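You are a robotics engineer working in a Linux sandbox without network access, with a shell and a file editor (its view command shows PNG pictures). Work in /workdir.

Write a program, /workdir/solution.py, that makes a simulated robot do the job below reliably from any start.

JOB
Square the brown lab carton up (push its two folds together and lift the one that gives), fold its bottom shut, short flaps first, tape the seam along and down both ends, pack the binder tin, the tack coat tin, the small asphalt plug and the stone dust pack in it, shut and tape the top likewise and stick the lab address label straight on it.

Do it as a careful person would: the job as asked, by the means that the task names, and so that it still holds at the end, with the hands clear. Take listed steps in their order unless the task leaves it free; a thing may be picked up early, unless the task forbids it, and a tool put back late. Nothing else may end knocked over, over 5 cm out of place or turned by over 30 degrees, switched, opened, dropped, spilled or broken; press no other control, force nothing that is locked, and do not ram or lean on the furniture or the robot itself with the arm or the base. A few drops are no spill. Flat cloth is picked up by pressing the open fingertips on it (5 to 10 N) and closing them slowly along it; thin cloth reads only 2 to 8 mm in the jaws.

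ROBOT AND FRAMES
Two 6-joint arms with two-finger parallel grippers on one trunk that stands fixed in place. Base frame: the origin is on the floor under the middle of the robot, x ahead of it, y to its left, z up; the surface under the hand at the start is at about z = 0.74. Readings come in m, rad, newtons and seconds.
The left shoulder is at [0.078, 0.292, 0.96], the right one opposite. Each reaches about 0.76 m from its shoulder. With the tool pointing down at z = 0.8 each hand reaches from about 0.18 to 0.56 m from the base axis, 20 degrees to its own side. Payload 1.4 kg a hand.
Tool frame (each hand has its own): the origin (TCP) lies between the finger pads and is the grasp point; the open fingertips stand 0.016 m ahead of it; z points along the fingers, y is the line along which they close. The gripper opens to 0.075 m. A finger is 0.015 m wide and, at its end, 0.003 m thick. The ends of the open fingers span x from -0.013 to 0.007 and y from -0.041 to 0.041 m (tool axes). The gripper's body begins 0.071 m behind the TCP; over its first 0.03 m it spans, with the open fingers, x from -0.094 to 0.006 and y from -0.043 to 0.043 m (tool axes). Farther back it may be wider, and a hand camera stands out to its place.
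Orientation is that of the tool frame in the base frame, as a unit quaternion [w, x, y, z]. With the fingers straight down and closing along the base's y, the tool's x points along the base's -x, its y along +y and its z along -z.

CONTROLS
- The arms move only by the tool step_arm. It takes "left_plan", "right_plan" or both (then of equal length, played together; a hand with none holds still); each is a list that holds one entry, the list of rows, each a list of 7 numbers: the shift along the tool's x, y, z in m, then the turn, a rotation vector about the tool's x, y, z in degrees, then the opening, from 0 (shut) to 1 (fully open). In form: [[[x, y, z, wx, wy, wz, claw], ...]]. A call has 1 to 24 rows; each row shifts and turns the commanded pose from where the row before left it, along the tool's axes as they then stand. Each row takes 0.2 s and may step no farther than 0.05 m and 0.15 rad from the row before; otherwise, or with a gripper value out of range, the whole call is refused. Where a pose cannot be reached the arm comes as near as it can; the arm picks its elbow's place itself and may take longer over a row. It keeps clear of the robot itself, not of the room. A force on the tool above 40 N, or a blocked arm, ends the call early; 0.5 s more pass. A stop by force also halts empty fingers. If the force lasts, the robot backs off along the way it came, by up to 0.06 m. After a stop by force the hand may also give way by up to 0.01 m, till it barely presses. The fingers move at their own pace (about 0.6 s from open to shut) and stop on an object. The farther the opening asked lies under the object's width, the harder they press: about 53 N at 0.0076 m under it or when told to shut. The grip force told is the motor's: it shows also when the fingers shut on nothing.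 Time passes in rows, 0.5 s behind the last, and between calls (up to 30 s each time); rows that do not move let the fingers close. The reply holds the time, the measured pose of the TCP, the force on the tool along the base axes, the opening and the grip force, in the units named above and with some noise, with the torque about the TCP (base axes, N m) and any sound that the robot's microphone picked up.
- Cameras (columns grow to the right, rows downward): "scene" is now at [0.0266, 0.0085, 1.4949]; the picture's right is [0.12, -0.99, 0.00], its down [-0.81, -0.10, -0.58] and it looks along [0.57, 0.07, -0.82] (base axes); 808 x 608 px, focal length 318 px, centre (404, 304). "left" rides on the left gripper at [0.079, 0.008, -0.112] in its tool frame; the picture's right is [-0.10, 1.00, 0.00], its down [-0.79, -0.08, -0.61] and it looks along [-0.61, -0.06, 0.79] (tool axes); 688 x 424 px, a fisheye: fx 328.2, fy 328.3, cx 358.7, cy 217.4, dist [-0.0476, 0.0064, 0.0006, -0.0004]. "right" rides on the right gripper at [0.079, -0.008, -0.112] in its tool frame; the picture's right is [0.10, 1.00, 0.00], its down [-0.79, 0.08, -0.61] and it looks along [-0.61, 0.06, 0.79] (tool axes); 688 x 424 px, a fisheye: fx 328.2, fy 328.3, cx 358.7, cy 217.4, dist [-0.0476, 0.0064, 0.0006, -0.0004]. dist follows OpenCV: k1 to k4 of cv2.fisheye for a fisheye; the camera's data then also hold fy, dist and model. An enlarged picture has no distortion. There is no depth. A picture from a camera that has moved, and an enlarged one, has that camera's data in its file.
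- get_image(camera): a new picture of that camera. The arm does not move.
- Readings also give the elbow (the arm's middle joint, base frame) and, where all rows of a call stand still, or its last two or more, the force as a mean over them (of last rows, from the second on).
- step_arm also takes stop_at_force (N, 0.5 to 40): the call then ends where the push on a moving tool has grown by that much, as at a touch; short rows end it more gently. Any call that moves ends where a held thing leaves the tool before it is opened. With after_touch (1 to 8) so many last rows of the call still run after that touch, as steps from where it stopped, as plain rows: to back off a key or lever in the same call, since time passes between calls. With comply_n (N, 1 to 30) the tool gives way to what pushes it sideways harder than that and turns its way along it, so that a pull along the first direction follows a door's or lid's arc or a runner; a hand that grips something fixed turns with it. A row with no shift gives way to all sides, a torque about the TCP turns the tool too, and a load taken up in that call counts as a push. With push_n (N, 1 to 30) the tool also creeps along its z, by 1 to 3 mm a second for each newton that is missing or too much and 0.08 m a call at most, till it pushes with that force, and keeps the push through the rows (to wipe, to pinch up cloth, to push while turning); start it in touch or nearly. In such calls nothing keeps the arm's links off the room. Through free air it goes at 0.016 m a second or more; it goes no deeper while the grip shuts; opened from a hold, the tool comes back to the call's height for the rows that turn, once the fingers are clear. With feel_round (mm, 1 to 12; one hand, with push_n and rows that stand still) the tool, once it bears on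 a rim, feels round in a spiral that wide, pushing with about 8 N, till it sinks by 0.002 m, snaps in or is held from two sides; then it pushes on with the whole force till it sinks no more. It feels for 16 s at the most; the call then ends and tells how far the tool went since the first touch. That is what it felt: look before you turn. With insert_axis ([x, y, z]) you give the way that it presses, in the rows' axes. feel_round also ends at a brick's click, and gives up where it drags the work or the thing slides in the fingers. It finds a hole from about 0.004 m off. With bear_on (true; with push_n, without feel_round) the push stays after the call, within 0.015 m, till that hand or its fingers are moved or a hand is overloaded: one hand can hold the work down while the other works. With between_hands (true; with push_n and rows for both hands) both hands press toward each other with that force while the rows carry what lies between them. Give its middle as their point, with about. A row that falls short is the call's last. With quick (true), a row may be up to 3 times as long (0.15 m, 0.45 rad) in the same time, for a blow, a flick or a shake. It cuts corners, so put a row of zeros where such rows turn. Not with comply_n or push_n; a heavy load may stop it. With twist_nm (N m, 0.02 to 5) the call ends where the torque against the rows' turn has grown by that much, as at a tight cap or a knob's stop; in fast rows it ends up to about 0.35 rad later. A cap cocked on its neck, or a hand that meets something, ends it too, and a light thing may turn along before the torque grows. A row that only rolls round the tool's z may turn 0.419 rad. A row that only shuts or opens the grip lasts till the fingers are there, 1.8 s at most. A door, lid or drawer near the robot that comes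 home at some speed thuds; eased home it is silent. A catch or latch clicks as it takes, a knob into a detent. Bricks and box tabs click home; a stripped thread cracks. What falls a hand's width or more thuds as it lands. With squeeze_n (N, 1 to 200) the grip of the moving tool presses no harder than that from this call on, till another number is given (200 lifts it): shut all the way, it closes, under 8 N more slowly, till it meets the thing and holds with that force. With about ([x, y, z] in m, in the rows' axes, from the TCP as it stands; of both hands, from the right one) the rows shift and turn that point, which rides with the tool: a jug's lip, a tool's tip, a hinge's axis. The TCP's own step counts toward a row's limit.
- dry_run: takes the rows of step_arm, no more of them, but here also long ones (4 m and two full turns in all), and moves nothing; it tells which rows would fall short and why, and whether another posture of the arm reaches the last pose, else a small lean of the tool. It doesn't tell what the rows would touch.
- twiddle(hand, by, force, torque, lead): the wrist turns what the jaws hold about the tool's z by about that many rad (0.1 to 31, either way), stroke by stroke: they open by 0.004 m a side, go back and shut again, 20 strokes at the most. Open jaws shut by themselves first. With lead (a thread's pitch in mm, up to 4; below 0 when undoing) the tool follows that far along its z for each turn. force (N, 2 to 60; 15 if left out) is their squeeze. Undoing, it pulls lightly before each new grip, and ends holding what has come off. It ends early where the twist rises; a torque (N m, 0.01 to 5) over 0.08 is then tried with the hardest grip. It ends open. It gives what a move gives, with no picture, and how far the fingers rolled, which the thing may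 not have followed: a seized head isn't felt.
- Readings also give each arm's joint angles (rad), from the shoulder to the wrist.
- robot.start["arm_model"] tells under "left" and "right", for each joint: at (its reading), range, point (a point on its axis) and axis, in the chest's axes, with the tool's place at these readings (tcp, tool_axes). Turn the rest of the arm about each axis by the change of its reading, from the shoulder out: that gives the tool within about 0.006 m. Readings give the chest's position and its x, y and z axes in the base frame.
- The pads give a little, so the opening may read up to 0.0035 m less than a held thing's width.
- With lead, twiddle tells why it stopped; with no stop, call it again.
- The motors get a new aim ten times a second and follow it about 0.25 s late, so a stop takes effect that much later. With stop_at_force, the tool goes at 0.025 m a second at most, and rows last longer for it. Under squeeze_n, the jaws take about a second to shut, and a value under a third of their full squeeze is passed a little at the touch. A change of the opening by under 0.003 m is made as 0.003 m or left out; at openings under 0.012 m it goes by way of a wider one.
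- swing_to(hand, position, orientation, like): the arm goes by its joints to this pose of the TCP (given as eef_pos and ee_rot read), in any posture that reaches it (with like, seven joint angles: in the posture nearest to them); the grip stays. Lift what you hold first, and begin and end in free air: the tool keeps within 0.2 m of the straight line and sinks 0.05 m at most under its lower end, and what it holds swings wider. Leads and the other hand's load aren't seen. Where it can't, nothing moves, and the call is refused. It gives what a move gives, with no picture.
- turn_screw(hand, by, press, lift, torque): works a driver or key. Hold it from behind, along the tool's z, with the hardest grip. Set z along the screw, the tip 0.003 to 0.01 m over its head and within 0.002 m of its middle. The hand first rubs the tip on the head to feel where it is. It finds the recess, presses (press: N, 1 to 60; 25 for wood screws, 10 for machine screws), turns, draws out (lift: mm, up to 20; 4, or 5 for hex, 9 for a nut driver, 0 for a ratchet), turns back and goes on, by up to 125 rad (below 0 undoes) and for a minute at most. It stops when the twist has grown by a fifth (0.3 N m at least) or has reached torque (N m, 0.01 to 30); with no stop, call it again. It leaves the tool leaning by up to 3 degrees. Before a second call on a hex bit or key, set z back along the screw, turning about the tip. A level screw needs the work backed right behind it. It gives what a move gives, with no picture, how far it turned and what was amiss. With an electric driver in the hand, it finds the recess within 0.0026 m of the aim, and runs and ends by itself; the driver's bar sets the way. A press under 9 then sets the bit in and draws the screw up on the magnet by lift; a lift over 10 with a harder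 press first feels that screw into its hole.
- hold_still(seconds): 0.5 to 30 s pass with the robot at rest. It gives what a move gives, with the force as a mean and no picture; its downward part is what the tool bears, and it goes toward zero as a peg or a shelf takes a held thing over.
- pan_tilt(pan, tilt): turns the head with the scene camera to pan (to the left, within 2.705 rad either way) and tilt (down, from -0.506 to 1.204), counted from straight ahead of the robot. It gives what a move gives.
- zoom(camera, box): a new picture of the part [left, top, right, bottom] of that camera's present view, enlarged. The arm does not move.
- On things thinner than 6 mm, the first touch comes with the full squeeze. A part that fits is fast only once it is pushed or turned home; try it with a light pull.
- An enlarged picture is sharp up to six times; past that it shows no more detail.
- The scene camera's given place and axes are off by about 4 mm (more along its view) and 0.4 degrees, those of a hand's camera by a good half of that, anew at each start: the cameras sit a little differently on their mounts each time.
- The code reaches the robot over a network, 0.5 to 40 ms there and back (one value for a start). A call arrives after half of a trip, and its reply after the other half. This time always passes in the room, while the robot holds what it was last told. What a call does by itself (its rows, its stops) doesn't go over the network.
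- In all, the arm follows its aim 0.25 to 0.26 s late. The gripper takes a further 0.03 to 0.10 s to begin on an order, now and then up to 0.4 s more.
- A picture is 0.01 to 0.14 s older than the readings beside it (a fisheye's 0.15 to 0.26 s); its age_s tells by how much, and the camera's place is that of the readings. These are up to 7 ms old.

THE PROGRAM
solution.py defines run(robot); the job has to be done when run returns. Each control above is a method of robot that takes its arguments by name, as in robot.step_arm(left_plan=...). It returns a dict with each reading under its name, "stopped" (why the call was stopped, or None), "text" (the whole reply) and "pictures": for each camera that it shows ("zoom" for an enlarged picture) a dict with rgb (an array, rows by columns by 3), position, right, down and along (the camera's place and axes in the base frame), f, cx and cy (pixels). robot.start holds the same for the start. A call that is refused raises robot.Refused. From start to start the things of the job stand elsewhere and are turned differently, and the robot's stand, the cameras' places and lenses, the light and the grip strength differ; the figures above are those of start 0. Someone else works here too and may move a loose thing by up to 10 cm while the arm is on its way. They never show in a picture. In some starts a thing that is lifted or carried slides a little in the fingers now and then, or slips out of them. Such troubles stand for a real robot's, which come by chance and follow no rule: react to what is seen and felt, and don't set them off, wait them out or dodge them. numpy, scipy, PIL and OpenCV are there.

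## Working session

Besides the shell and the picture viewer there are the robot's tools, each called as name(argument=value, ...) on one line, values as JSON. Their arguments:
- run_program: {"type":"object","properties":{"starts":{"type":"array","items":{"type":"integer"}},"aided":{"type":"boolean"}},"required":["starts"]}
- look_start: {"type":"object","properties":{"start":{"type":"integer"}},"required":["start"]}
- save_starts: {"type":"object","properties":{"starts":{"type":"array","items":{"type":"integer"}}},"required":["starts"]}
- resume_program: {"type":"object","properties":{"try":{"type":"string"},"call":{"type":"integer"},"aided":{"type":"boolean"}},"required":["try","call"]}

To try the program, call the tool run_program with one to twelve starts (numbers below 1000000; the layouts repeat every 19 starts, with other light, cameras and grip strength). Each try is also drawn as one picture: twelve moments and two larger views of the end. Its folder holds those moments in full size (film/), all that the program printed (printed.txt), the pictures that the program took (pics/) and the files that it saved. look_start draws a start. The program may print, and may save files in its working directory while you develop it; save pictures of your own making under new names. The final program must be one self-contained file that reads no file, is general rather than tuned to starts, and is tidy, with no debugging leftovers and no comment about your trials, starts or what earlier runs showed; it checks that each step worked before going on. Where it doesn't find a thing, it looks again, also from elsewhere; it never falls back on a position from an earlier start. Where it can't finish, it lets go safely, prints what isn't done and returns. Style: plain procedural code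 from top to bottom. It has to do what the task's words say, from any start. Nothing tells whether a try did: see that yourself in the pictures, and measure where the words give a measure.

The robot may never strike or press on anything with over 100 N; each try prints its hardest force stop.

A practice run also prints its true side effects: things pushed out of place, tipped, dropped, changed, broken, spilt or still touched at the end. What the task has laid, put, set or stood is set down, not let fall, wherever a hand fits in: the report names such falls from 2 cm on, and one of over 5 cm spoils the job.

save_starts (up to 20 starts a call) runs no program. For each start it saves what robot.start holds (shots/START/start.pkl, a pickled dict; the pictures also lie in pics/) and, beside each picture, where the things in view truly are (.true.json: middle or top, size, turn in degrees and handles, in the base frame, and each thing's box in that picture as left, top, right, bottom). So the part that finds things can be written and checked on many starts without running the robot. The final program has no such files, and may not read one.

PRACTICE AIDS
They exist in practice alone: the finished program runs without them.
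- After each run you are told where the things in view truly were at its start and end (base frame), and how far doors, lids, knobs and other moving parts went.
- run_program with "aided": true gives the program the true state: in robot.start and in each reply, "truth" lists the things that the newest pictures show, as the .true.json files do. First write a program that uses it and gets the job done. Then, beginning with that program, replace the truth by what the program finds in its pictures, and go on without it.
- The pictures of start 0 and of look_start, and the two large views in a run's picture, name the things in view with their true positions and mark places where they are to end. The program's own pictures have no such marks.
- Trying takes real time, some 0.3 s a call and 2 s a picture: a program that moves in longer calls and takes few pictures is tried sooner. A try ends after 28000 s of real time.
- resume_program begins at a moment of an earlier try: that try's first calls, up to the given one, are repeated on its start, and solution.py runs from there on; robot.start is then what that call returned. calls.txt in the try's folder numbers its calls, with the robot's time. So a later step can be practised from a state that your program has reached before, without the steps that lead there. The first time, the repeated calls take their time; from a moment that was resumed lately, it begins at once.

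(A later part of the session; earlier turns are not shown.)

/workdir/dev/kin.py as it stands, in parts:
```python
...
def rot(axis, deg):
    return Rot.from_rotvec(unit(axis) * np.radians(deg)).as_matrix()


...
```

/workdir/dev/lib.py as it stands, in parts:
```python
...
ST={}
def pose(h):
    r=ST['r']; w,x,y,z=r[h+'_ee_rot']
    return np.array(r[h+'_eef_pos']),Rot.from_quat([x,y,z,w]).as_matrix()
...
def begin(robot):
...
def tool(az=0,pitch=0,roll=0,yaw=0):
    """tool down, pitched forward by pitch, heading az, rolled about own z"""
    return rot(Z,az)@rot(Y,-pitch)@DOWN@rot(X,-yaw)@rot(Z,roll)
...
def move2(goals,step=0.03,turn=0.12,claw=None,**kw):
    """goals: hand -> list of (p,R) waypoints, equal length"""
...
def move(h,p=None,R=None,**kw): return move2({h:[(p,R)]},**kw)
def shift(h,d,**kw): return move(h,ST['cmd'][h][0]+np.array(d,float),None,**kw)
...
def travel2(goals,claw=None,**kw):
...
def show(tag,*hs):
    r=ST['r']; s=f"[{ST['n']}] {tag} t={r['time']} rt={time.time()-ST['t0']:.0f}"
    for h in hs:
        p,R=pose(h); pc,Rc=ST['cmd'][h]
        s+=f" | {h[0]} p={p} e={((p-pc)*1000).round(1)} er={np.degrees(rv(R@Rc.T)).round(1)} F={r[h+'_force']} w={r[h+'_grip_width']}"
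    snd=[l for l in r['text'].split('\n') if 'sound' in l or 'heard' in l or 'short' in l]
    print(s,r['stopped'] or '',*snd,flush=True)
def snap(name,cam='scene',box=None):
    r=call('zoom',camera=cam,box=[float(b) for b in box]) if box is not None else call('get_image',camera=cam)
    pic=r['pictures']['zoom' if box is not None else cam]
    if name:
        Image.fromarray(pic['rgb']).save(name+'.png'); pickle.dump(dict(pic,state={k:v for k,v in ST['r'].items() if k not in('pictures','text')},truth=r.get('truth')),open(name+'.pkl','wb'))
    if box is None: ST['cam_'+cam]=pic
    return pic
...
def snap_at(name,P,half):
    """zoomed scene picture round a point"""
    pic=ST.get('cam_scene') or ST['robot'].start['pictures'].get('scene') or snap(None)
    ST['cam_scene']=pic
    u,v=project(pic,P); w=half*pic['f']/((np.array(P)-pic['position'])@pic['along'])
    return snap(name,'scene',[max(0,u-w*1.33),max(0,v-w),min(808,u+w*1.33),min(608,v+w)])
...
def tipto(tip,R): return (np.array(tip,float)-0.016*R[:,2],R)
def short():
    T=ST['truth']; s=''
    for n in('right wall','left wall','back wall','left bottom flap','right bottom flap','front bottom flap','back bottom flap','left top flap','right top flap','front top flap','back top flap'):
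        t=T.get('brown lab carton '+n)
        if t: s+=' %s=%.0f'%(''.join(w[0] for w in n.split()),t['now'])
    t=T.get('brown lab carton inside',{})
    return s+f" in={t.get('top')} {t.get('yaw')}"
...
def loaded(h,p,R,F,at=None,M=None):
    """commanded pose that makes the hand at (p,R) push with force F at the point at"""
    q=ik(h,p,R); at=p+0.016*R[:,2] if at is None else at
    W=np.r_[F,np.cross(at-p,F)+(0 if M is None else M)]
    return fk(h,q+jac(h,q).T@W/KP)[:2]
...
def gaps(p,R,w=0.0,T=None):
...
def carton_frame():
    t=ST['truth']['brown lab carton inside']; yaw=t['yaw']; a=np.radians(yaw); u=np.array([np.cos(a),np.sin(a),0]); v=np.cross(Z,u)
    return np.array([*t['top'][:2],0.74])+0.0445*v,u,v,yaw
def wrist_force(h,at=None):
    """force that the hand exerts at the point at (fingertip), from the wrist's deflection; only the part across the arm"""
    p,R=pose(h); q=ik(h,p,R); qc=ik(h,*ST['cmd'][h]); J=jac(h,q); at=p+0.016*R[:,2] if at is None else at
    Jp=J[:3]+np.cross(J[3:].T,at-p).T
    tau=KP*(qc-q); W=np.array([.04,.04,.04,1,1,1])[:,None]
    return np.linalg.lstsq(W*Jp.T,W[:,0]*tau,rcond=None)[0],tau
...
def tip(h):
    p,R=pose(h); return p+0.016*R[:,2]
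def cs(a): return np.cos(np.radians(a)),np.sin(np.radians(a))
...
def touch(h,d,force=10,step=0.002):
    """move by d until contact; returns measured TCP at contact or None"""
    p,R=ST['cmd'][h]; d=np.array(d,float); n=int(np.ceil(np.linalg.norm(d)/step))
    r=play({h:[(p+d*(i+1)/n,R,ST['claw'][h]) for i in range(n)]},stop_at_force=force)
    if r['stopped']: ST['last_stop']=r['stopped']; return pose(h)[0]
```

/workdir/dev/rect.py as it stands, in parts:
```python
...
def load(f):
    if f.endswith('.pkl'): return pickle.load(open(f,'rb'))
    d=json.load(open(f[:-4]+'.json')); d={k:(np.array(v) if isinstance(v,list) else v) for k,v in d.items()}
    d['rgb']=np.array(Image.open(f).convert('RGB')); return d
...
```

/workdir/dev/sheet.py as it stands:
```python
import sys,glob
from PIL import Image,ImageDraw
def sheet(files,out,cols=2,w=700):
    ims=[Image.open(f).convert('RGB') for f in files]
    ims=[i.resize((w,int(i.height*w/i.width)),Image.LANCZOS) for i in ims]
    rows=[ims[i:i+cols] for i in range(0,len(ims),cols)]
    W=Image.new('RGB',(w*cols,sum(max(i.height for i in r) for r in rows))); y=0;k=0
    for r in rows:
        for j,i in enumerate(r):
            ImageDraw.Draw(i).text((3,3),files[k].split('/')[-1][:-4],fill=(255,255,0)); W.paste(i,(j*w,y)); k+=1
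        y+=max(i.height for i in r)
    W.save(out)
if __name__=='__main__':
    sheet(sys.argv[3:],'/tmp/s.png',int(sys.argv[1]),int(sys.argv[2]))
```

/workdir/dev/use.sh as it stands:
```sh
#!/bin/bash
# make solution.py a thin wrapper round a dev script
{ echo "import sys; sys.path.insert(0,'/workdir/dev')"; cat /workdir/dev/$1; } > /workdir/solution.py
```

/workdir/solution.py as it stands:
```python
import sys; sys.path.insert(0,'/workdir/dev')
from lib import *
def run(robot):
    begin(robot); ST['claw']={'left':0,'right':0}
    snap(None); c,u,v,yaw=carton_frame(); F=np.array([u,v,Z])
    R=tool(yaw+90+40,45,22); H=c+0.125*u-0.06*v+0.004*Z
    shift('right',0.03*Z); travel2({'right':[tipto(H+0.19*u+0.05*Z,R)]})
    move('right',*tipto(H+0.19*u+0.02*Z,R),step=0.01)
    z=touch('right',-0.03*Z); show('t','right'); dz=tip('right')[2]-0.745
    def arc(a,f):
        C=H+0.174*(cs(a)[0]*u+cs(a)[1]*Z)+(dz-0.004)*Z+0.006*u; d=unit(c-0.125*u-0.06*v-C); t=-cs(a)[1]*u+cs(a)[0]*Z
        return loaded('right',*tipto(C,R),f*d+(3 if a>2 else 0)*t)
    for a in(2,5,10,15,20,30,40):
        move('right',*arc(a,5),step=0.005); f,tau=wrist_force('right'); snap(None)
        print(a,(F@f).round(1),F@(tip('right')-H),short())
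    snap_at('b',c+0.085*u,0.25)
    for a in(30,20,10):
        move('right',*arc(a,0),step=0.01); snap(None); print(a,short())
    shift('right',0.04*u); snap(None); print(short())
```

```bash
cd /workdir; cat > dev/e13.py <<'E'
from lib import *
def run(robot):
    begin(robot); ST['claw']={'left':0,'right':0}
    snap(None); c,u,v,yaw=carton_frame(); F=np.array([u,v,Z])
    R=tool(yaw+90+40,45,22); H=c+0.125*u-0.04*v+0.004*Z
    shift('right',0.03*Z); travel2({'right':[tipto(H+0.19*u+0.05*Z,R)]})
    move('right',*tipto(H+0.19*u+0.02*Z,R),step=0.01)
    z=touch('right',-0.03*Z); show('t','right'); z0=tip('right')[2]
    shift('right',0.002*Z)
    z=touch('right',-0.03*u,force=6); show('t2','right'); T0=tip('right'); print(F@(T0-H))
    snap('a','right'); print(short())
    def arc(a,f,g):
        C=T0+0.174*((cs(a)[0]-1)*u+cs(a)[1]*Z); n=cs(a)[0]*u+cs(a)[1]*Z; t=-cs(a)[1]*u+cs(a)[0]*Z
        return loaded('right',*tipto(C,R),-f*n+g*t)
    for a in(0,3,6,10,15,20,30,40):
        move('right',*arc(a,5,0 if a<3 else 2),step=0.005); f,tau=wrist_force('right'); snap(None)
        print(a,(F@f).round(1),ST['r']['right_force'],F@(tip('right')-H),short())
    snap_at('b',c+0.085*u,0.25)
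    for a in(30,20,10):
        move('right',*arc(a,0,0),step=0.01); snap(None); print(a,short())
    shift('right',0.04*u); snap(None); print(short())
E
dev/use.sh e13.py
```

```text
(no output)
```

resume_program(try="029_start9", call=16, aided=true)

```text
start 9: the program ran to its end; ended at 47 s after 33 calls; force stops 0; side effects: none; picture: runs/031_start9/film.png
truly, at the start (base frame, m): binder tin middle [0.692, 0.063, 0.758], turned -178.0 degrees; brown lab carton inside top [0.415, 0.135, 0.828], turned -90.0 degrees; tack coat tin middle [0.658, -0.103, 0.758], turned 163.0 degrees; small asphalt plug middle [0.718, -0.337, 0.759], turned -10.0 degrees; stone dust pack middle [0.635, 0.306, 0.757], turned -151.0 degrees; lab address label middle [0.455, 0.38, 0.815], turned -90.0 degrees; brown lab carton back bottom flap middle [0.366, -0.035, 0.752], turned to 0.0 degrees (shut 90.0, open 0.0); brown lab carton back wall middle [0.46, -0.035, 0.752], turned to 178.0 degrees (shut 90.0, open 0.0); brown lab carton left bottom flap middle [0.37, 0.175, 0.749], turned to 0.0 degrees (shut 90.0, open 0.0); brown lab carton front bottom flap middle [0.366, 0.135, 0.742], turned to 0.0 degrees (shut 90.0, open 0.0); brown lab carton left wall middle [0.46, 0.175, 0.749], turned to 2.0 degrees (shut 90.0, open 0.0); label feeder middle [0.481, 0.38, 0.777], turned -90.0 degrees; brown lab carton back top flap middle [0.554, -0.035, 0.752], turned to 0.0 degrees (shut 90.0, open 0.0); red tape gun middle [0.466, -0.271, 0.769], turned 10.0 degrees; brown lab carton left top flap middle [0.55, 0.175, 0.749], turned to 0.0 degrees (shut 90.0, open 0.0); brown lab carton front top flap middle [0.554, 0.135, 0.742], turned to 0.0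 degrees (shut 90.0, open 0.0)
truly, at the end (base frame, m): brown lab carton middle [0.464, 0.135, 0.742], turned -91.0 degrees; binder tin middle [0.692, 0.063, 0.758], turned -178.0 degrees; brown lab carton inside top [0.419, 0.135, 0.829], turned -91.0 degrees; tack coat tin middle [0.658, -0.103, 0.758], turned 163.0 degrees; small asphalt plug middle [0.718, -0.337, 0.759], turned -10.0 degrees; stone dust pack middle [0.635, 0.306, 0.757], turned -151.0 degrees; lab address label middle [0.455, 0.38, 0.815], turned -90.0 degrees; brown lab carton front bottom flap middle [0.37, 0.136, 0.742], turned to -0.0 degrees (shut 90.0, open 0.0); brown lab carton left bottom flap middle [0.374, 0.176, 0.748], turned to 0.2 degrees (shut 90.0, open 0.0); red tape gun middle [0.466, -0.271, 0.769], turned 10.0 degrees; brown lab carton left wall middle [0.464, 0.175, 0.749], turned to 2.0 degrees (shut 90.0, open 0.0); brown lab carton right wall middle [0.461, -0.075, 0.745], turned to 2.0 degrees (shut 90.0, open 0.0); brown lab carton right bottom flap middle [0.371, -0.074, 0.745], turned to -0.0 degrees (shut 90.0, open 0.0); brown lab carton back bottom flap middle [0.368, -0.034, 0.752], turned to 0.0 degrees (shut 90.0, open 0.0); brown lab carton back wall middle [0.461, -0.035, 0.752], turned to 178.0 degrees (shut 90.0, open 0.0); brown lab carton back top flap middle [0.555, -0.036, 0.752], turned to 0.0 degrees (shut 90.0, open 0.0)
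truly, parts that move: brown lab carton back bottom flap turns from 90 (shut) to 0 (open) degrees: 0 at the start, 0 to 0 on the way, 0 at the end; brown lab carton back wall turns from 90 (shut) to 0 (open) degrees: 178 at the start, 178 to 178 on the way, 178 at the end; brown lab carton left bottom flap turns from 90 (shut) to 0 (open) degrees: 0 at the start, 0 to 0.2 on the way, 0.2 at the end; brown lab carton front bottom flap turns from 90 (shut) to 0 (open) degrees: 0 at the start, -0.1 to 0 on the way, -0 at the end; brown lab carton left wall turns from 90 (shut) to 0 (open) degrees: 2 at the start, 2 to 2 on the way, 2 at the end; brown lab carton back top flap turns from 90 (shut) to 0 (open) degrees: 0 at the start, 0 to 0 on the way, 0 at the end; brown lab carton left top flap turns from 90 (shut) to 0 (open) degrees: 0 at the start, 0 to 0 on the way, 0 at the end; brown lab carton front top flap turns from 90 (shut) to 0 (open) degrees: 0 at the start, 0 to 0 on the way, 0 at the end
[5] t t=27.8 rt=18 | r p=[ 0.4147 -0.1864  0.7651] e=[0. 0. 0.] er=[0. 0. 0.] F=[1.1, 0.3, 0.7] w=0.0 stopped in row 11 (right hand): the force on the tool changed by as much as was asked; the commanded pose now lies on the row's line, as far along as the tool got
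[7] t2 t=29.7 rt=22 | r p=[ 0.4141 -0.1859  0.765 ] e=[0. 0. 0.] er=[0. 0. 0.] F=[0.1, -0.2, -0.6] w=0.0 stopped in row 4 (right hand): the force on the tool changed by as much as was asked; the commanded pose now lies on the row's line, as far along as the tool got
[0.1886 0.0003 0.0097]
 rw=2 lw=2 bw=178 lbf=0 rbf=-0 fbf=-0 bbf=0 ltf=0 ftf=0 btf=0 in=[0.419, 0.135, 0.829] -91.0
0 [-1.6  1.2 -1.2] [-4.7, 0.3, 1.0] [ 0.1685 -0.0046  0.0173]  rw=2 lw=2 bw=178 lbf=0 rbf=-0 fbf=-0 bbf=0 ltf=0 ftf=0 btf=0 in=[0.419, 0.135, 0.829] -91.0
3 [-0.5 -0.2  0.5] [0.7, -0.3, -1.0] [0.164  0.002  0.0331]  rw=2 lw=2 bw=178 lbf=0 rbf=-0 fbf=-0 bbf=0 ltf=0 ftf=0 btf=0 in=[0.419, 0.135, 0.829] -91.0
6 [-0.2  0.   0.1] [-2.6, 0.6, -1.6] [0.1633 0.0009 0.0415]  rw=2 lw=2 bw=178 lbf=0 rbf=-0 fbf=-0 bbf=0 ltf=0 ftf=0 btf=0 in=[0.419, 0.135, 0.829] -91.0
10 [ 0.6 -0.6  1. ] [-1.0, -0.4, -2.3] [ 0.1605 -0.0008  0.0519]  rw=2 lw=2 bw=178 lbf=0 rbf=-0 fbf=-0 bbf=0 ltf=0 ftf=0 btf=0 in=[0.419, 0.135, 0.829] -91.0
15 [ 0.2 -0.1  0.4] [-0.8, -0.6, -4.1] [ 0.1571 -0.0039  0.0655]  rw=2 lw=2 bw=178 lbf=0 rbf=-0 fbf=-0 bbf=0 ltf=0 ftf=0 btf=0 in=[0.419, 0.135, 0.829] -91.0
20 [-0.2  0.3 -0.2] [-2.6, -0.3, -1.5] [ 0.1546 -0.0045  0.0784]  rw=2 lw=2 bw=178 lbf=0 rbf=-0 fbf=-0 bbf=0 ltf=0 ftf=0 btf=0 in=[0.419, 0.135, 0.829] -91.0
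30 [-0.4  0.3 -0.2] [-1.5, 0.1, -1.9] [ 0.1441 -0.0079  0.1018]  rw=2 lw=2 bw=178 lbf=0 rbf=-0 fbf=-0 bbf=0 ltf=0 ftf=0 btf=0 in=[0.419, 0.135, 0.829] -91.0
40 [ 0.7 -0.4  0.9] [-0.1, 0.6, -1.7] [ 0.1279 -0.0111  0.1213]  rw=2 lw=2 bw=178 lbf=0 rbf=-0 fbf=-0 bbf=0 ltf=0 ftf=0 btf=0 in=[0.419, 0.135, 0.829] -91.0
30  rw=2 lw=2 bw=178 lbf=0 rbf=-0 fbf=-0 bbf=0 ltf=0 ftf=0 btf=0 in=[0.419, 0.135, 0.829] -91.0
20  rw=2 lw=2 bw=178 lbf=0 rbf=-0 fbf=-0 bbf=0 ltf=0 ftf=0 btf=0 in=[0.419, 0.135, 0.829] -91.0
10  rw=2 lw=2 bw=178 lbf=0 rbf=-0 fbf=-0 bbf=0 ltf=0 ftf=0 btf=0 in=[0.419, 0.135, 0.829] -91.0
 rw=2 lw=2 bw=178 lbf=0 rbf=-0 fbf=-0 bbf=0 ltf=0 ftf=0 btf=0 in=[0.419, 0.135, 0.829] -91.0
```

```bash
cd /workdir; cat >> dev/lib.py <<'E'
def settle(h,p,tol=0.001,n=5,axes=(1,1,1)):
    """nudge the command until the measured TCP is at p"""
    for k in range(n):
        e=(p-pose(h)[0])*axes
        if np.abs(e).max()<tol: return
        shift(h,e)
E
cat > dev/e13.py <<'E'
from lib import *
def run(robot):
    begin(robot); ST['claw']={'left':0,'right':0}
    snap(None); c,u,v,yaw=carton_frame(); F=np.array([u,v,Z])
    R=tool(yaw+90+40,45,22); H=c+0.125*u-0.04*v+0.004*Z
    shift('right',0.03*Z); travel2({'right':[tipto(H+0.19*u+0.05*Z,R)]})
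    move('right',*tipto(H+0.19*u+0.02*Z,R),step=0.01)
    p=touch('right',-0.03*Z); show('t','right')
    settle('right',p+0.003*Z); show('up','right')
    for k in range(4):
        shift('right',-0.007*u+(p[2]+0.003-pose('right')[0][2])*Z*0.7); f,tau=wrist_force('right'); print((F@f).round(1),F@(tip('right')-H))
    T0=tip('right'); snap('a','right'); snap_at('a2',H+0.17*u,0.07); print(short())
    def arc(a,f,g):
        C=T0+0.174*((cs(a)[0]-1)*u+cs(a)[1]*Z); n=cs(a)[0]*u+cs(a)[1]*Z; t=-cs(a)[1]*u+cs(a)[0]*Z
        return loaded('right',*tipto(C,R),-f*n+g*t)
    for a in(0,3,6,10,15,20,30,40):
        move('right',*arc(a,5,0 if a<3 else 2),step=0.005); f,tau=wrist_force('right'); snap(None)
        print(a,(F@f).round(1),ST['r']['right_force'],F@(tip('right')-H),short())
    snap_at('b',c+0.085*u,0.25)
    for a in(30,20,10):
        move('right',*arc(a,0,0),step=0.01); snap(None); print(a,short())
    shift('right',0.04*u); snap(None); print(short())
E
dev/use.sh e13.py
```

```text
(no output)
```

resume_program(try="029_start9", call=16, aided=true)

```text
start 9: the program ran to its end; ended at 50 s after 39 calls; force stops 0; side effects: none; picture: runs/032_start9/film.png
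truly, at the start (base frame, m): binder tin middle [0.692, 0.063, 0.758], turned -178.0 degrees; brown lab carton inside top [0.415, 0.135, 0.828], turned -90.0 degrees; tack coat tin middle [0.658, -0.103, 0.758], turned 163.0 degrees; small asphalt plug middle [0.718, -0.337, 0.759], turned -10.0 degrees; stone dust pack middle [0.635, 0.306, 0.757], turned -151.0 degrees; lab address label middle [0.455, 0.38, 0.815], turned -90.0 degrees; brown lab carton back bottom flap middle [0.366, -0.035, 0.752], turned to 0.0 degrees (shut 90.0, open 0.0); brown lab carton back wall middle [0.46, -0.035, 0.752], turned to 178.0 degrees (shut 90.0, open 0.0); brown lab carton left bottom flap middle [0.37, 0.175, 0.749], turned to 0.0 degrees (shut 90.0, open 0.0); brown lab carton front bottom flap middle [0.366, 0.135, 0.742], turned to 0.0 degrees (shut 90.0, open 0.0); brown lab carton left wall middle [0.46, 0.175, 0.749], turned to 2.0 degrees (shut 90.0, open 0.0); label feeder middle [0.481, 0.38, 0.777], turned -90.0 degrees; brown lab carton back top flap middle [0.554, -0.035, 0.752], turned to 0.0 degrees (shut 90.0, open 0.0); red tape gun middle [0.466, -0.271, 0.769], turned 10.0 degrees; brown lab carton left top flap middle [0.55, 0.175, 0.749], turned to 0.0 degrees (shut 90.0, open 0.0); brown lab carton front top flap middle [0.554, 0.135, 0.742], turned to 0.0 degrees (shut 90.0, open 0.0)
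truly, at the end (base frame, m): brown lab carton middle [0.469, 0.153, 0.742], turned -93.0 degrees; binder tin middle [0.692, 0.063, 0.758], turned -178.0 degrees; brown lab carton inside top [0.424, 0.155, 0.828], turned -93.0 degrees; tack coat tin middle [0.658, -0.103, 0.758], turned 163.0 degrees; small asphalt plug middle [0.718, -0.337, 0.759], turned -10.0 degrees; stone dust pack middle [0.635, 0.306, 0.757], turned -151.0 degrees; lab address label middle [0.455, 0.38, 0.815], turned -90.0 degrees; brown lab carton front bottom flap middle [0.375, 0.158, 0.742], turned to 0.0 degrees (shut 90.0, open 0.0); red tape gun middle [0.466, -0.271, 0.769], turned 10.0 degrees; brown lab carton left bottom flap middle [0.381, 0.198, 0.748], turned to 0.2 degrees (shut 90.0, open 0.0); brown lab carton back bottom flap middle [0.366, -0.012, 0.752], turned to 0.0 degrees (shut 90.0, open 0.0); brown lab carton right wall middle [0.457, -0.057, 0.745], turned to 2.0 degrees (shut 90.0, open 0.0); brown lab carton right bottom flap middle [0.367, -0.052, 0.745], turned to -0.0 degrees (shut 90.0, open 0.0); brown lab carton left wall middle [0.471, 0.193, 0.749], turned to 2.0 degrees (shut 90.0, open 0.0); brown lab carton back wall middle [0.459, -0.017, 0.752], turned to 178.0 degrees (shut 90.0, open 0.0); brown lab carton back top flap middle [0.553, -0.022, 0.752], turned to 0.0 degrees (shut 90.0, open 0.0)
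truly, parts that move: brown lab carton back bottom flap turns from 90 (shut) to 0 (open) degrees: 0 at the start, 0 to 0 on the way, 0 at the end; brown lab carton back wall turns from 90 (shut) to 0 (open) degrees: 178 at the start, 178 to 178 on the way, 178 at the end; brown lab carton left bottom flap turns from 90 (shut) to 0 (open) degrees: 0 at the start, 0 to 0.2 on the way, 0.2 at the end; brown lab carton front bottom flap turns from 90 (shut) to 0 (open) degrees: 0 at the start, -0.1 to 0 on the way, 0 at the end; brown lab carton left wall turns from 90 (shut) to 0 (open) degrees: 2 at the start, 2 to 2 on the way, 2 at the end; brown lab carton back top flap turns from 90 (shut) to 0 (open) degrees: 0 at the start, 0 to 0 on the way, 0 at the end; brown lab carton left top flap turns from 90 (shut) to 0 (open) degrees: 0 at the start, 0 to 0 on the way, 0 at the end; brown lab carton front top flap turns from 90 (shut) to 0 (open) degrees: 0 at the start, 0 to 0 on the way, 0 at the end
[5] t t=27.8 rt=15 | r p=[ 0.4142 -0.1866  0.7651] e=[0. 0. 0.] er=[0. 0. 0.] F=[1.3, -0.4, 0.0] w=0.0 stopped in row 11 (right hand): the force on the tool changed by as much as was asked; the commanded pose now lies on the row's line, as far along as the tool got
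[8] up t=30.0 rt=20 | r p=[ 0.4139 -0.1872  0.7676] e=[-2.9 -1.4 -4. ] er=[-0.3  1.   0.1] F=[0.1, 0.0, -2.0] w=0.0 
[-0.2  0.4  0.8] [ 0.1833 -0.0001  0.0132]
[-0.8  0.9 -0.4] [0.1758 0.0007 0.0145]
[-1.7  1.9 -1.9] [0.1689 0.0009 0.0145]
[-1.9  1.1 -1. ] [0.1659 0.0012 0.0111]
 rw=2 lw=2 bw=178 lbf=0 rbf=-0 fbf=-0 bbf=0 ltf=0 rtf=-0 ftf=0 btf=0 in=[0.419, 0.135, 0.829] -90.0
0 [-1.8  0.6  0.1] [-0.8, -0.2, -2.0] [ 0.1478 -0.0016  0.018 ]  rw=2 lw=2 bw=178 lbf=0 rbf=-0 fbf=0 bbf=0 ltf=0 rtf=-0 ftf=0 btf=0 in=[0.423, 0.154, 0.829] -93.0
3 [-0.1 -0.5  2.1] [0.4, 0.2, -2.4] [0.1419 0.0048 0.0337]  rw=2 lw=2 bw=178 lbf=0 rbf=-0 fbf=0 bbf=0 ltf=0 rtf=-0 ftf=0 btf=0 in=[0.424, 0.155, 0.828] -93.0
6 [ 0.1 -0.7  2.1] [-0.4, -0.9, -6.4] [0.1401 0.0043 0.043 ]  rw=2 lw=2 bw=178 lbf=0 rbf=-0 fbf=0 bbf=0 ltf=0 rtf=-0 ftf=0 btf=0 in=[0.424, 0.155, 0.828] -93.0
10 [ 0.8 -1.1  2.4] [-2.2, 0.2, -3.3] [0.1391 0.0019 0.0525]  rw=2 lw=2 bw=178 lbf=0 rbf=-0 fbf=0 bbf=0 ltf=0 rtf=-0 ftf=0 btf=0 in=[0.424, 0.155, 0.828] -93.0
15 [ 0.9 -1.1  2.4] [0.7, 0.0, -2.9] [ 0.135  -0.0013  0.0656]  rw=2 lw=2 bw=178 lbf=0 rbf=-0 fbf=0 bbf=0 ltf=0 rtf=-0 ftf=0 btf=0 in=[0.424, 0.155, 0.828] -93.0
20 [ 0.5 -0.4  1.8] [-1.2, -0.8, -2.4] [ 0.1306 -0.0022  0.0792]  rw=2 lw=2 bw=178 lbf=0 rbf=-0 fbf=0 bbf=0 ltf=0 rtf=-0 ftf=0 btf=0 in=[0.424, 0.155, 0.828] -93.0
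30 [ 1.  -0.7  2. ] [1.0, -1.0, -5.4] [ 0.1206 -0.0063  0.1012]  rw=2 lw=2 bw=178 lbf=0 rbf=-0 fbf=0 bbf=0 ltf=0 rtf=-0 ftf=0 btf=0 in=[0.424, 0.155, 0.828] -93.0
40 [ 0.8 -0.7  2. ] [3.8, 0.2, -1.9] [ 0.1053 -0.0094  0.1215]  rw=2 lw=2 bw=178 lbf=0 rbf=-0 fbf=0 bbf=0 ltf=0 rtf=-0 ftf=0 btf=0 in=[0.424, 0.155, 0.828] -93.0
30  rw=2 lw=2 bw=178 lbf=0 rbf=-0 fbf=0 bbf=0 ltf=0 rtf=-0 ftf=0 btf=0 in=[0.424, 0.155, 0.828] -93.0
20  rw=2 lw=2 bw=178 lbf=0 rbf=-0 fbf=0 bbf=0 ltf=0 rtf=-0 ftf=0 btf=0 in=[0.424, 0.155, 0.828] -93.0
10  rw=2 lw=2 bw=178 lbf=0 rbf=-0 fbf=0 bbf=0 ltf=0 rtf=-0 ftf=0 btf=0 in=[0.424, 0.155, 0.828] -93.0
 rw=2 lw=2 bw=178 lbf=0 rbf=-0 fbf=0 bbf=0 ltf=0 rtf=-0 ftf=0 btf=0 in=[0.424, 0.155, 0.828] -93.0
```

```bash
cd /workdir; python3 dev/sheet.py 3 500 runs/032_start9/a.png runs/032_start9/a2.png runs/032_start9/b.png; python3 - <<'E'
import pickle
for f in('runs/029_start9/a.pkl','runs/032_start9/a.pkl'):
    s=pickle.load(open(f,'rb'))['state']; print({k:v for k,v in s.items() if k.startswith('left')})
E
```

```text
{'left_eef_pos': [0.317, 0.115, 0.7577], 'left_ee_rot': [0.146, 0.69, 0.695, 0.139], 'left_force': [-1.2, -1.2, 9.9], 'left_wrist_torque': [0.0, -0.23, 0.1], 'left_grip_width': 0.0, 'left_grasp_force': 41.1, 'left_joint angles': [0.871, 0.476, 0.0, 2.335, 0.052, 1.873, -0.735], 'left_elbow': [0.1509, 0.1918, 1.1948], "left joints allow a turn about the tool's z of": [1.222, -1.047]}
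{'left_eef_pos': [0.32, 0.1143, 0.76], 'left_ee_rot': [0.151, 0.689, 0.694, 0.147], 'left_force': [0.0, -0.7, 0.4], 'left_wrist_torque': [0.03, -0.04, 0.03], 'left_grip_width': 0.0, 'left_grasp_force': 41.3, 'left_joint angles': [0.873, 0.475, 0.0, 2.334, 0.047, 1.888, -0.737], 'left_elbow': [0.1502, 0.1919, 1.1951]}
```

View /tmp/s.png

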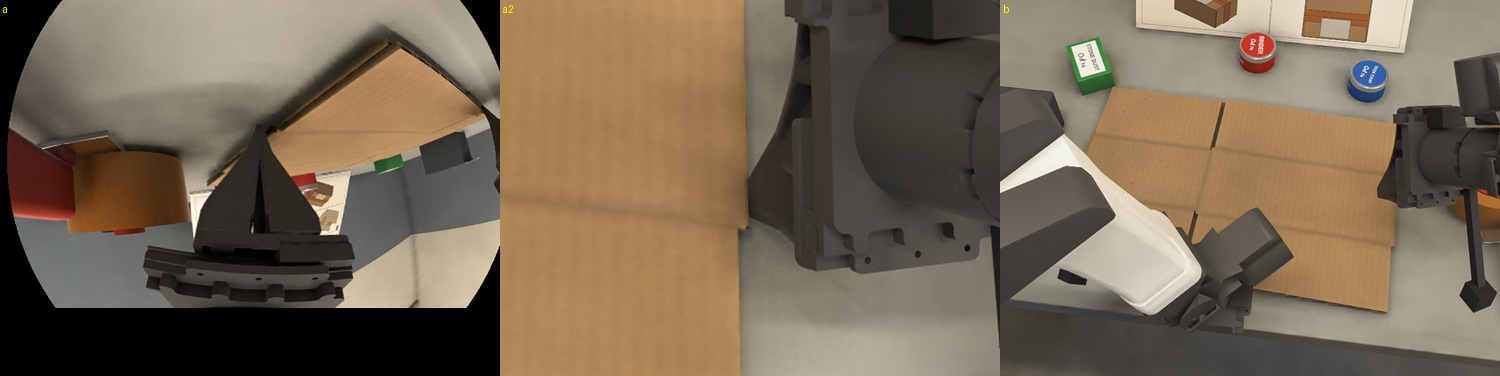

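```bash
cd /workdir; cat > dev/e13.py <<'E'
from lib import *
def run(robot):
    begin(robot)
    travel2({'left':[([0.3,0.4,1.0],tool(0))],'right':[([0.3,-0.4,1.0],tool(0))]},claw=0)
    snap(None); c,u,v,yaw=carton_frame(); F=np.array([u,v,Z])
    e=c+0.02*u-0.1355*v
    RL=tool(yaw+90,25,90); y=RL[:,1]*np.sign(RL[2,1])
    far=lambda P: tipto(P-0.003*y,RL)
    R=tool(yaw+90+40,45,22); H=c+0.125*u-0.04*v+0.004*Z
    travel2({'right':[tipto(H+0.19*u+0.15*Z,R),tipto(H+0.19*u+0.04*Z,R)],'left':[far(e-0.012*v+0.15*Z),far(e-0.012*v+0.03*Z)]},claw=0)
    move2({'right':[tipto(H+0.19*u+0.02*Z,R)],'left':[far(e-0.012*v+0.015*Z)]},step=0.01)
    z0=touch('left',-0.03*Z)[2]; shift('left',0.008*Z)
    p=touch('right',-0.03*Z); show('t','right')
    settle('right',p+0.003*Z); show('up','right')
    settle('left',pose('left')[0]*[1,1,0]+(z0+0.006)*Z,axes=Z)
    for d in(0.012,0.006,0.004):
        shift('left',d*v,step=0.003)
    q,Rq=pose('left'); q=q*[1,1,0]+(z0+0.003)*Z
    move('left',*loaded('left',q,Rq,-14*Z),step=0.004); f,tau=wrist_force('left'); snap(None); print('pin',(F@f).round(1),F@(tip('left')-e),short())
    for k in range(4):
        shift('right',-0.006*u+(p[2]+0.003-pose('right')[0][2])*Z*0.7); f,tau=wrist_force('right'); print((F@f).round(1),F@(tip('right')-H))
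    T0=tip('right'); snap('a','right'); print(short())
    ST['V'].update(T0=T0,R=R,H=H,F=F)
    def arc(a,f,g):
        C=T0+0.174*((cs(a)[0]-1)*u+cs(a)[1]*Z); n=cs(a)[0]*u+cs(a)[1]*Z; t=-cs(a)[1]*u+cs(a)[0]*Z
        return loaded('right',*tipto(C,R),-f*n+g*t)
    for a in(0,3,6,10,15,20,30,40):
        move('right',*arc(a,3,0 if a<3 else 2),step=0.005); f,tau=wrist_force('right'); snap(None)
        print(a,(F@f).round(1),ST['r']['right_force'],F@(tip('right')-H),short())
    snap_at('b',c+0.085*u,0.25)
    for a in(30,20,10):
        move('right',*arc(a,0,0),step=0.01); snap(None); print(a,short())
    shift('right',0.04*u); snap(None); print(short())
E
dev/use.sh e13.py
```

```text
(no output)
```

run_program(starts=[9], aided=true)

```text
start 9: the program ran to its end; ended at 44 s after 47 calls; force stops 0; side effects: lc carton front bottom is still touched; picture: runs/033_start9/film.png
truly, at the start (base frame, m): binder tin middle [0.692, 0.063, 0.758], turned -178.0 degrees; brown lab carton inside top [0.415, 0.135, 0.828], turned -90.0 degrees; tack coat tin middle [0.658, -0.103, 0.758], turned 163.0 degrees; small asphalt plug middle [0.718, -0.337, 0.759], turned -10.0 degrees; stone dust pack middle [0.635, 0.306, 0.757], turned -151.0 degrees; lab address label middle [0.455, 0.38, 0.815], turned -90.0 degrees; brown lab carton back bottom flap middle [0.366, -0.035, 0.752], turned to 0.0 degrees (shut 90.0, open 0.0); brown lab carton back wall middle [0.46, -0.035, 0.752], turned to 178.0 degrees (shut 90.0, open 0.0); brown lab carton left bottom flap middle [0.37, 0.175, 0.749], turned to 0.0 degrees (shut 90.0, open 0.0); brown lab carton front bottom flap middle [0.366, 0.135, 0.742], turned to 0.0 degrees (shut 90.0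, open 0.0); brown lab carton left wall middle [0.46, 0.175, 0.749], turned to 2.0 degrees (shut 90.0, open 0.0); label feeder middle [0.481, 0.38, 0.777], turned -90.0 degrees; brown lab carton back top flap middle [0.554, -0.035, 0.752], turned to 0.0 degrees (shut 90.0, open 0.0); red tape gun middle [0.466, -0.271, 0.769], turned 10.0 degrees; brown lab carton left top flap middle [0.55, 0.175, 0.749], turned to 0.0 degrees (shut 90.0, open 0.0); brown lab carton front top flap middle [0.554, 0.135, 0.742], turned to 0.0 degrees (shut 90.0, open 0.0)
truly, at the end (base frame, m): brown lab carton middle [0.461, 0.135, 0.742], turned -90.0 degrees; binder tin middle [0.692, 0.063, 0.758], turned -178.0 degrees; brown lab carton inside top [0.417, 0.135, 0.829], turned -90.0 degrees; tack coat tin middle [0.658, -0.103, 0.758], turned 163.0 degrees; small asphalt plug middle [0.718, -0.337, 0.759], turned -10.0 degrees; stone dust pack middle [0.635, 0.306, 0.757], turned -151.0 degrees; lab address label middle [0.455, 0.38, 0.815], turned -90.0 degrees; brown lab carton front bottom flap middle [0.368, 0.135, 0.742], turned to -0.1 degrees (shut 90.0, open 0.0); brown lab carton left bottom flap middle [0.372, 0.175, 0.748], turned to 0.2 degrees (shut 90.0, open 0.0); red tape gun middle [0.466, -0.271, 0.769], turned 10.0 degrees; brown lab carton right bottom flap middle [0.371, -0.075, 0.745], turned to -0.0 degrees (shut 90.0, open 0.0); brown lab carton right wall middle [0.46, -0.075, 0.745], turned to 2.0 degrees (shut 90.0, open 0.0); brown lab carton left wall middle [0.462, 0.175, 0.749], turned to 2.0 degrees (shut 90.0, open 0.0); brown lab carton back bottom flap middle [0.367, -0.035, 0.752], turned to 0.0 degrees (shut 90.0, open 0.0); brown lab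 carton back wall middle [0.461, -0.035, 0.752], turned to 178.0 degrees (shut 90.0, open 0.0); brown lab carton right top flap middle [0.55, -0.076, 0.745], turned to -0.0 degrees (shut 90.0, open 0.0)
truly, parts that move: brown lab carton back bottom flap turns from 90 (shut) to 0 (open) degrees: 0 at the start, 0 to 0 on the way, 0 at the end; brown lab carton back wall turns from 90 (shut) to 0 (open) degrees: 178 at the start, 178 to 178 on the way, 178 at the end; brown lab carton left bottom flap turns from 90 (shut) to 0 (open) degrees: 0 at the start, 0 to 0.2 on the way, 0.2 at the end; brown lab carton front bottom flap turns from 90 (shut) to 0 (open) degrees: 0 at the start, -0.1 to 0 on the way, -0.1 at the end; brown lab carton left wall turns from 90 (shut) to 0 (open) degrees: 2 at the start, 2 to 2 on the way, 2 at the end; brown lab carton back top flap turns from 90 (shut) to 0 (open) degrees: 0 at the start, 0 to 0 on the way, 0 at the end; brown lab carton left top flap turns from 90 (shut) to 0 (open) degrees: 0 at the start, 0 to 0 on the way, 0 at the end; brown lab carton front top flap turns from 90 (shut) to 0 (open) degrees: 0 at the start, 0 to 0 on the way, -0 at the end
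=13.9 rt=25 | r p=[ 0.4123 -0.1881  0.7653] e=[0. 0. 0.] er=[0. 0. 0.] F=[0.1, -0.6, 0.0] w=0.0 stopped in row 10 (right hand): the force on the tool changed by as much as was asked; the commanded pose now lies on the row's line, as far along as the tool got
[12] up t=17.7 rt=32 | r p=[ 0.4122 -0.1881  0.7684] e=[0.9 0.6 1. ] er=[-0.1  0.  -0.2] F=[3.5, -0.4, -0.5] w=0.0 
pin [ -0.5   0.6 -13.3] [-0.0012 -0.0003  0.0034]  lw=2 bw=178 lbf=0 fbf=-0 bbf=0 ltf=0 ftf=0 btf=0 in=[0.417, 0.135, 0.829] -90.0
[-0.9  1.2 -1.5] [ 0.1867 -0.0001  0.0126]
[-1.2  1.5 -2.1] [ 0.181  -0.0015  0.0124]
[-0.7  0.8 -1.2] [ 0.174  -0.0022  0.0123]
[-0.8  0.9 -1.5] [ 0.1679 -0.0013  0.0136]
 rw=2 lw=2 bw=178 lbf=0 rbf=-0 fbf=-0 bbf=0 ltf=0 rtf=-0 ftf=-0 btf=0 in=[0.417, 0.135, 0.829] -90.0
0 [-2.6 -0.3  0.2] [-0.9, -3.6, 2.8] [ 0.1654 -0.0003  0.0153]  rw=2 lw=2 bw=178 lbf=0 rbf=-0 fbf=-0 bbf=0 ltf=0 rtf=-0 ftf=-0 btf=0 in=[0.417, 0.135, 0.829] -90.0
3 [ 0.3 -0.8  2. ] [-2.9, -1.3, -1.4] [0.1527 0.0032 0.0325]  rw=2 lw=2 bw=178 lbf=0 rbf=-0 fbf=-0 bbf=0 ltf=0 rtf=-0 ftf=-0 btf=0 in=[0.417, 0.135, 0.829] -90.0
6 [ 1.  -1.8  2.6] [0.6, 0.7, -1.8] [0.1518 0.004  0.0417]  rw=2 lw=2 bw=178 lbf=0 rbf=-0 fbf=-0 bbf=0 ltf=0 rtf=-0 ftf=-0 btf=0 in=[0.417, 0.135, 0.829] -90.0
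10 [ 1.1 -1.5  2.1] [-0.1, -0.7, -1.6] [0.1501 0.0021 0.0528]  rw=2 lw=2 bw=178 lbf=0 rbf=-0 fbf=-0 bbf=0 ltf=0 rtf=-0 ftf=-0 btf=0 in=[0.417, 0.135, 0.829] -90.0
15 [ 1.2 -1.3  2.1] [-0.6, -0.6, -7.0] [0.1456 0.0004 0.0668]  rw=2 lw=2 bw=178 lbf=0 rbf=-0 fbf=-0 bbf=0 ltf=0 rtf=-0 ftf=-0 btf=0 in=[0.417, 0.135, 0.829] -90.0
20 [ 1.1 -0.9  1.8] [4.2, -0.9, -2.3] [ 0.1408 -0.0011  0.0804]  rw=2 lw=2 bw=178 lbf=0 rbf=-0 fbf=-0 bbf=0 ltf=0 rtf=-0 ftf=-0 btf=0 in=[0.417, 0.135, 0.829] -90.0
30 [ 1.2 -0.9  2. ] [-1.0, -0.1, -1.7] [ 0.1287 -0.003   0.1051]  rw=2 lw=2 bw=178 lbf=0 rbf=-0 fbf=-0 bbf=0 ltf=0 rtf=-0 ftf=-0 btf=0 in=[0.417, 0.135, 0.829] -90.0
40 [ 1.3 -0.7  1.5] [0.6, -0.5, -1.8] [ 0.1125 -0.0058  0.1272]  rw=2 lw=2 bw=178 lbf=0 rbf=-0 fbf=-0 bbf=0 ltf=0 rtf=-0 ftf=-0 btf=0 in=[0.417, 0.135, 0.829] -90.0
30  rw=2 lw=2 bw=178 lbf=0 rbf=-0 fbf=-0 bbf=0 ltf=0 rtf=-0 ftf=-0 btf=0 in=[0.417, 0.135, 0.829] -90.0
20  rw=2 lw=2 bw=178 lbf=0 rbf=-0 fbf=-0 bbf=0 ltf=0 rtf=-0 ftf=-0 btf=0 in=[0.417, 0.135, 0.829] -90.0
10  rw=2 lw=2 bw=178 lbf=0 rbf=-0 fbf=-0 bbf=0 ltf=0 rtf=-0 ftf=-0 btf=0 in=[0.417, 0.135, 0.829] -90.0
 rw=2 lw=2 bw=178 lbf=0 rbf=-0 fbf=-0 bbf=0 ltf=0 rtf=-0 ftf=-0 btf=0 in=[0.417, 0.135, 0.829] -90.0
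```

```bash
cd /workdir; cat >> dev/lib.py <<'E'
def finger(P,R,side,w=0.075):
    """pose that puts the inner edge of one fingertip at P; side: +1 the +y finger"""
    return (np.array(P,float)-0.016*R[:,2]-side*w/2*R[:,1],R)
def ftip(h,side,w=None):
    p,R=pose(h); w=ST['r'][h+'_grip_width'] if w is None else w
    return p+0.016*R[:,2]+side*w/2*R[:,1]
E
cat > dev/e13.py <<'E'
from lib import *
def run(robot):
    begin(robot)
    travel2({'left':[([0.3,0.4,1.0],tool(0))],'right':[([0.3,-0.4,1.0],tool(0))]},claw={'left':0,'right':1})
    snap(None); c,u,v,yaw=carton_frame(); F=np.array([u,v,Z])
    e=c+0.02*u-0.1355*v
    RL=tool(yaw+90,25,90); y=RL[:,1]*np.sign(RL[2,1])
    far=lambda P: tipto(P-0.003*y,RL)
    R=rot(v,22)@tool(yaw+90,0); H=c+0.125*u-0.045*v+0.004*Z; fi=lambda P: finger(P,R,-1)
    print(gaps(*fi(H+0.182*u),0.075))
    travel2({'right':[fi(H+0.182*u+0.15*Z),fi(H+0.182*u+0.04*Z)],'left':[far(e-0.012*v+0.15*Z),far(e-0.012*v+0.03*Z)]})
    move2({'right':[fi(H+0.182*u+0.015*Z)],'left':[far(e-0.012*v+0.015*Z)]},step=0.01)
    z0=touch('left',-0.03*Z)[2]; shift('left',0.008*Z)
    p=touch('right',-0.03*Z); show('t','right'); print(F@(ftip('right',-1)-H))
    settle('right',p+0.002*Z); show('up','right')
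    settle('left',pose('left')[0]*[1,1,0]+(z0+0.006)*Z,axes=Z)
    for d in(0.012,0.006,0.004):
        shift('left',d*v,step=0.003)
    q,Rq=pose('left'); q=q*[1,1,0]+(z0+0.003)*Z
    move('left',*loaded('left',q,Rq,-16*Z),step=0.004); f,tau=wrist_force('left'); snap(None); print('pin',(F@f).round(1),F@(tip('left')-e),short())
    for k in range(4):
        shift('right',-0.005*u+(p[2]+0.002-pose('right')[0][2])*Z*0.7); f,tau=wrist_force('right',ftip('right',-1)); print((F@f).round(1),F@(ftip('right',-1)-H))
    T0=ftip('right',-1); snap('a','right'); print(short())
    ST['V'].update(T0=T0,R=R,H=H,F=F)
    def arc(a,f,g):
        C=T0+0.174*((cs(a)[0]-1)*u+cs(a)[1]*Z); n=cs(a)[0]*u+cs(a)[1]*Z; t=-cs(a)[1]*u+cs(a)[0]*Z
        return loaded('right',*fi(C),-f*u+g*Z,at=C)
    for a in(0,3,6,10,15,20,30,40):
        move('right',*arc(a,5,0 if a<3 else 1),step=0.005); f,tau=wrist_force('right',ftip('right',-1)); snap(None)
        print(a,(F@f).round(1),ST['r']['right_force'],F@(ftip('right',-1)-H),short())
    snap_at('b',c+0.085*u,0.25)
    for a in(30,20,10):
        move('right',*arc(a,0,0),step=0.01); snap(None); print(a,short())
    shift('right',0.02*u); snap(None); print(short())
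E
dev/use.sh e13.py; python3 dev/mock.py dev/e13.py 9 2>&1 | grep -v "rw=\|lw=" | head -20
```

```text
{'feeder': 0.42, 'label': 0.442, 'gun': -0.008, 'items': 0.135}
   MOCK call 4 right gun 0.001 [ 0.4145 -0.1432  0.7879]
Traceback (most recent call last):
  File "/workdir/dev/mock.py", line 40, in <module>
    runpy.run_path(f)['run'](Mock(int(sys.argv[2]),{t['name']:t for t in over}))
    ~~~~~~~~~~~~~~~~~~~~~~~~^^^^^^^^^^^^^^^^^^^^^^^^^^^^^^^^^^^^^^^^^^^^^^^^^^^^
  File "/workdir/dev/e13.py", line 13, in run
    z0=touch('left',-0.03*Z)[2]; shift('left',0.008*Z)
       ~~~~~~~~~~~~~~~~~~~~~^^^
TypeError: 'NoneType' object is not subscriptable
```

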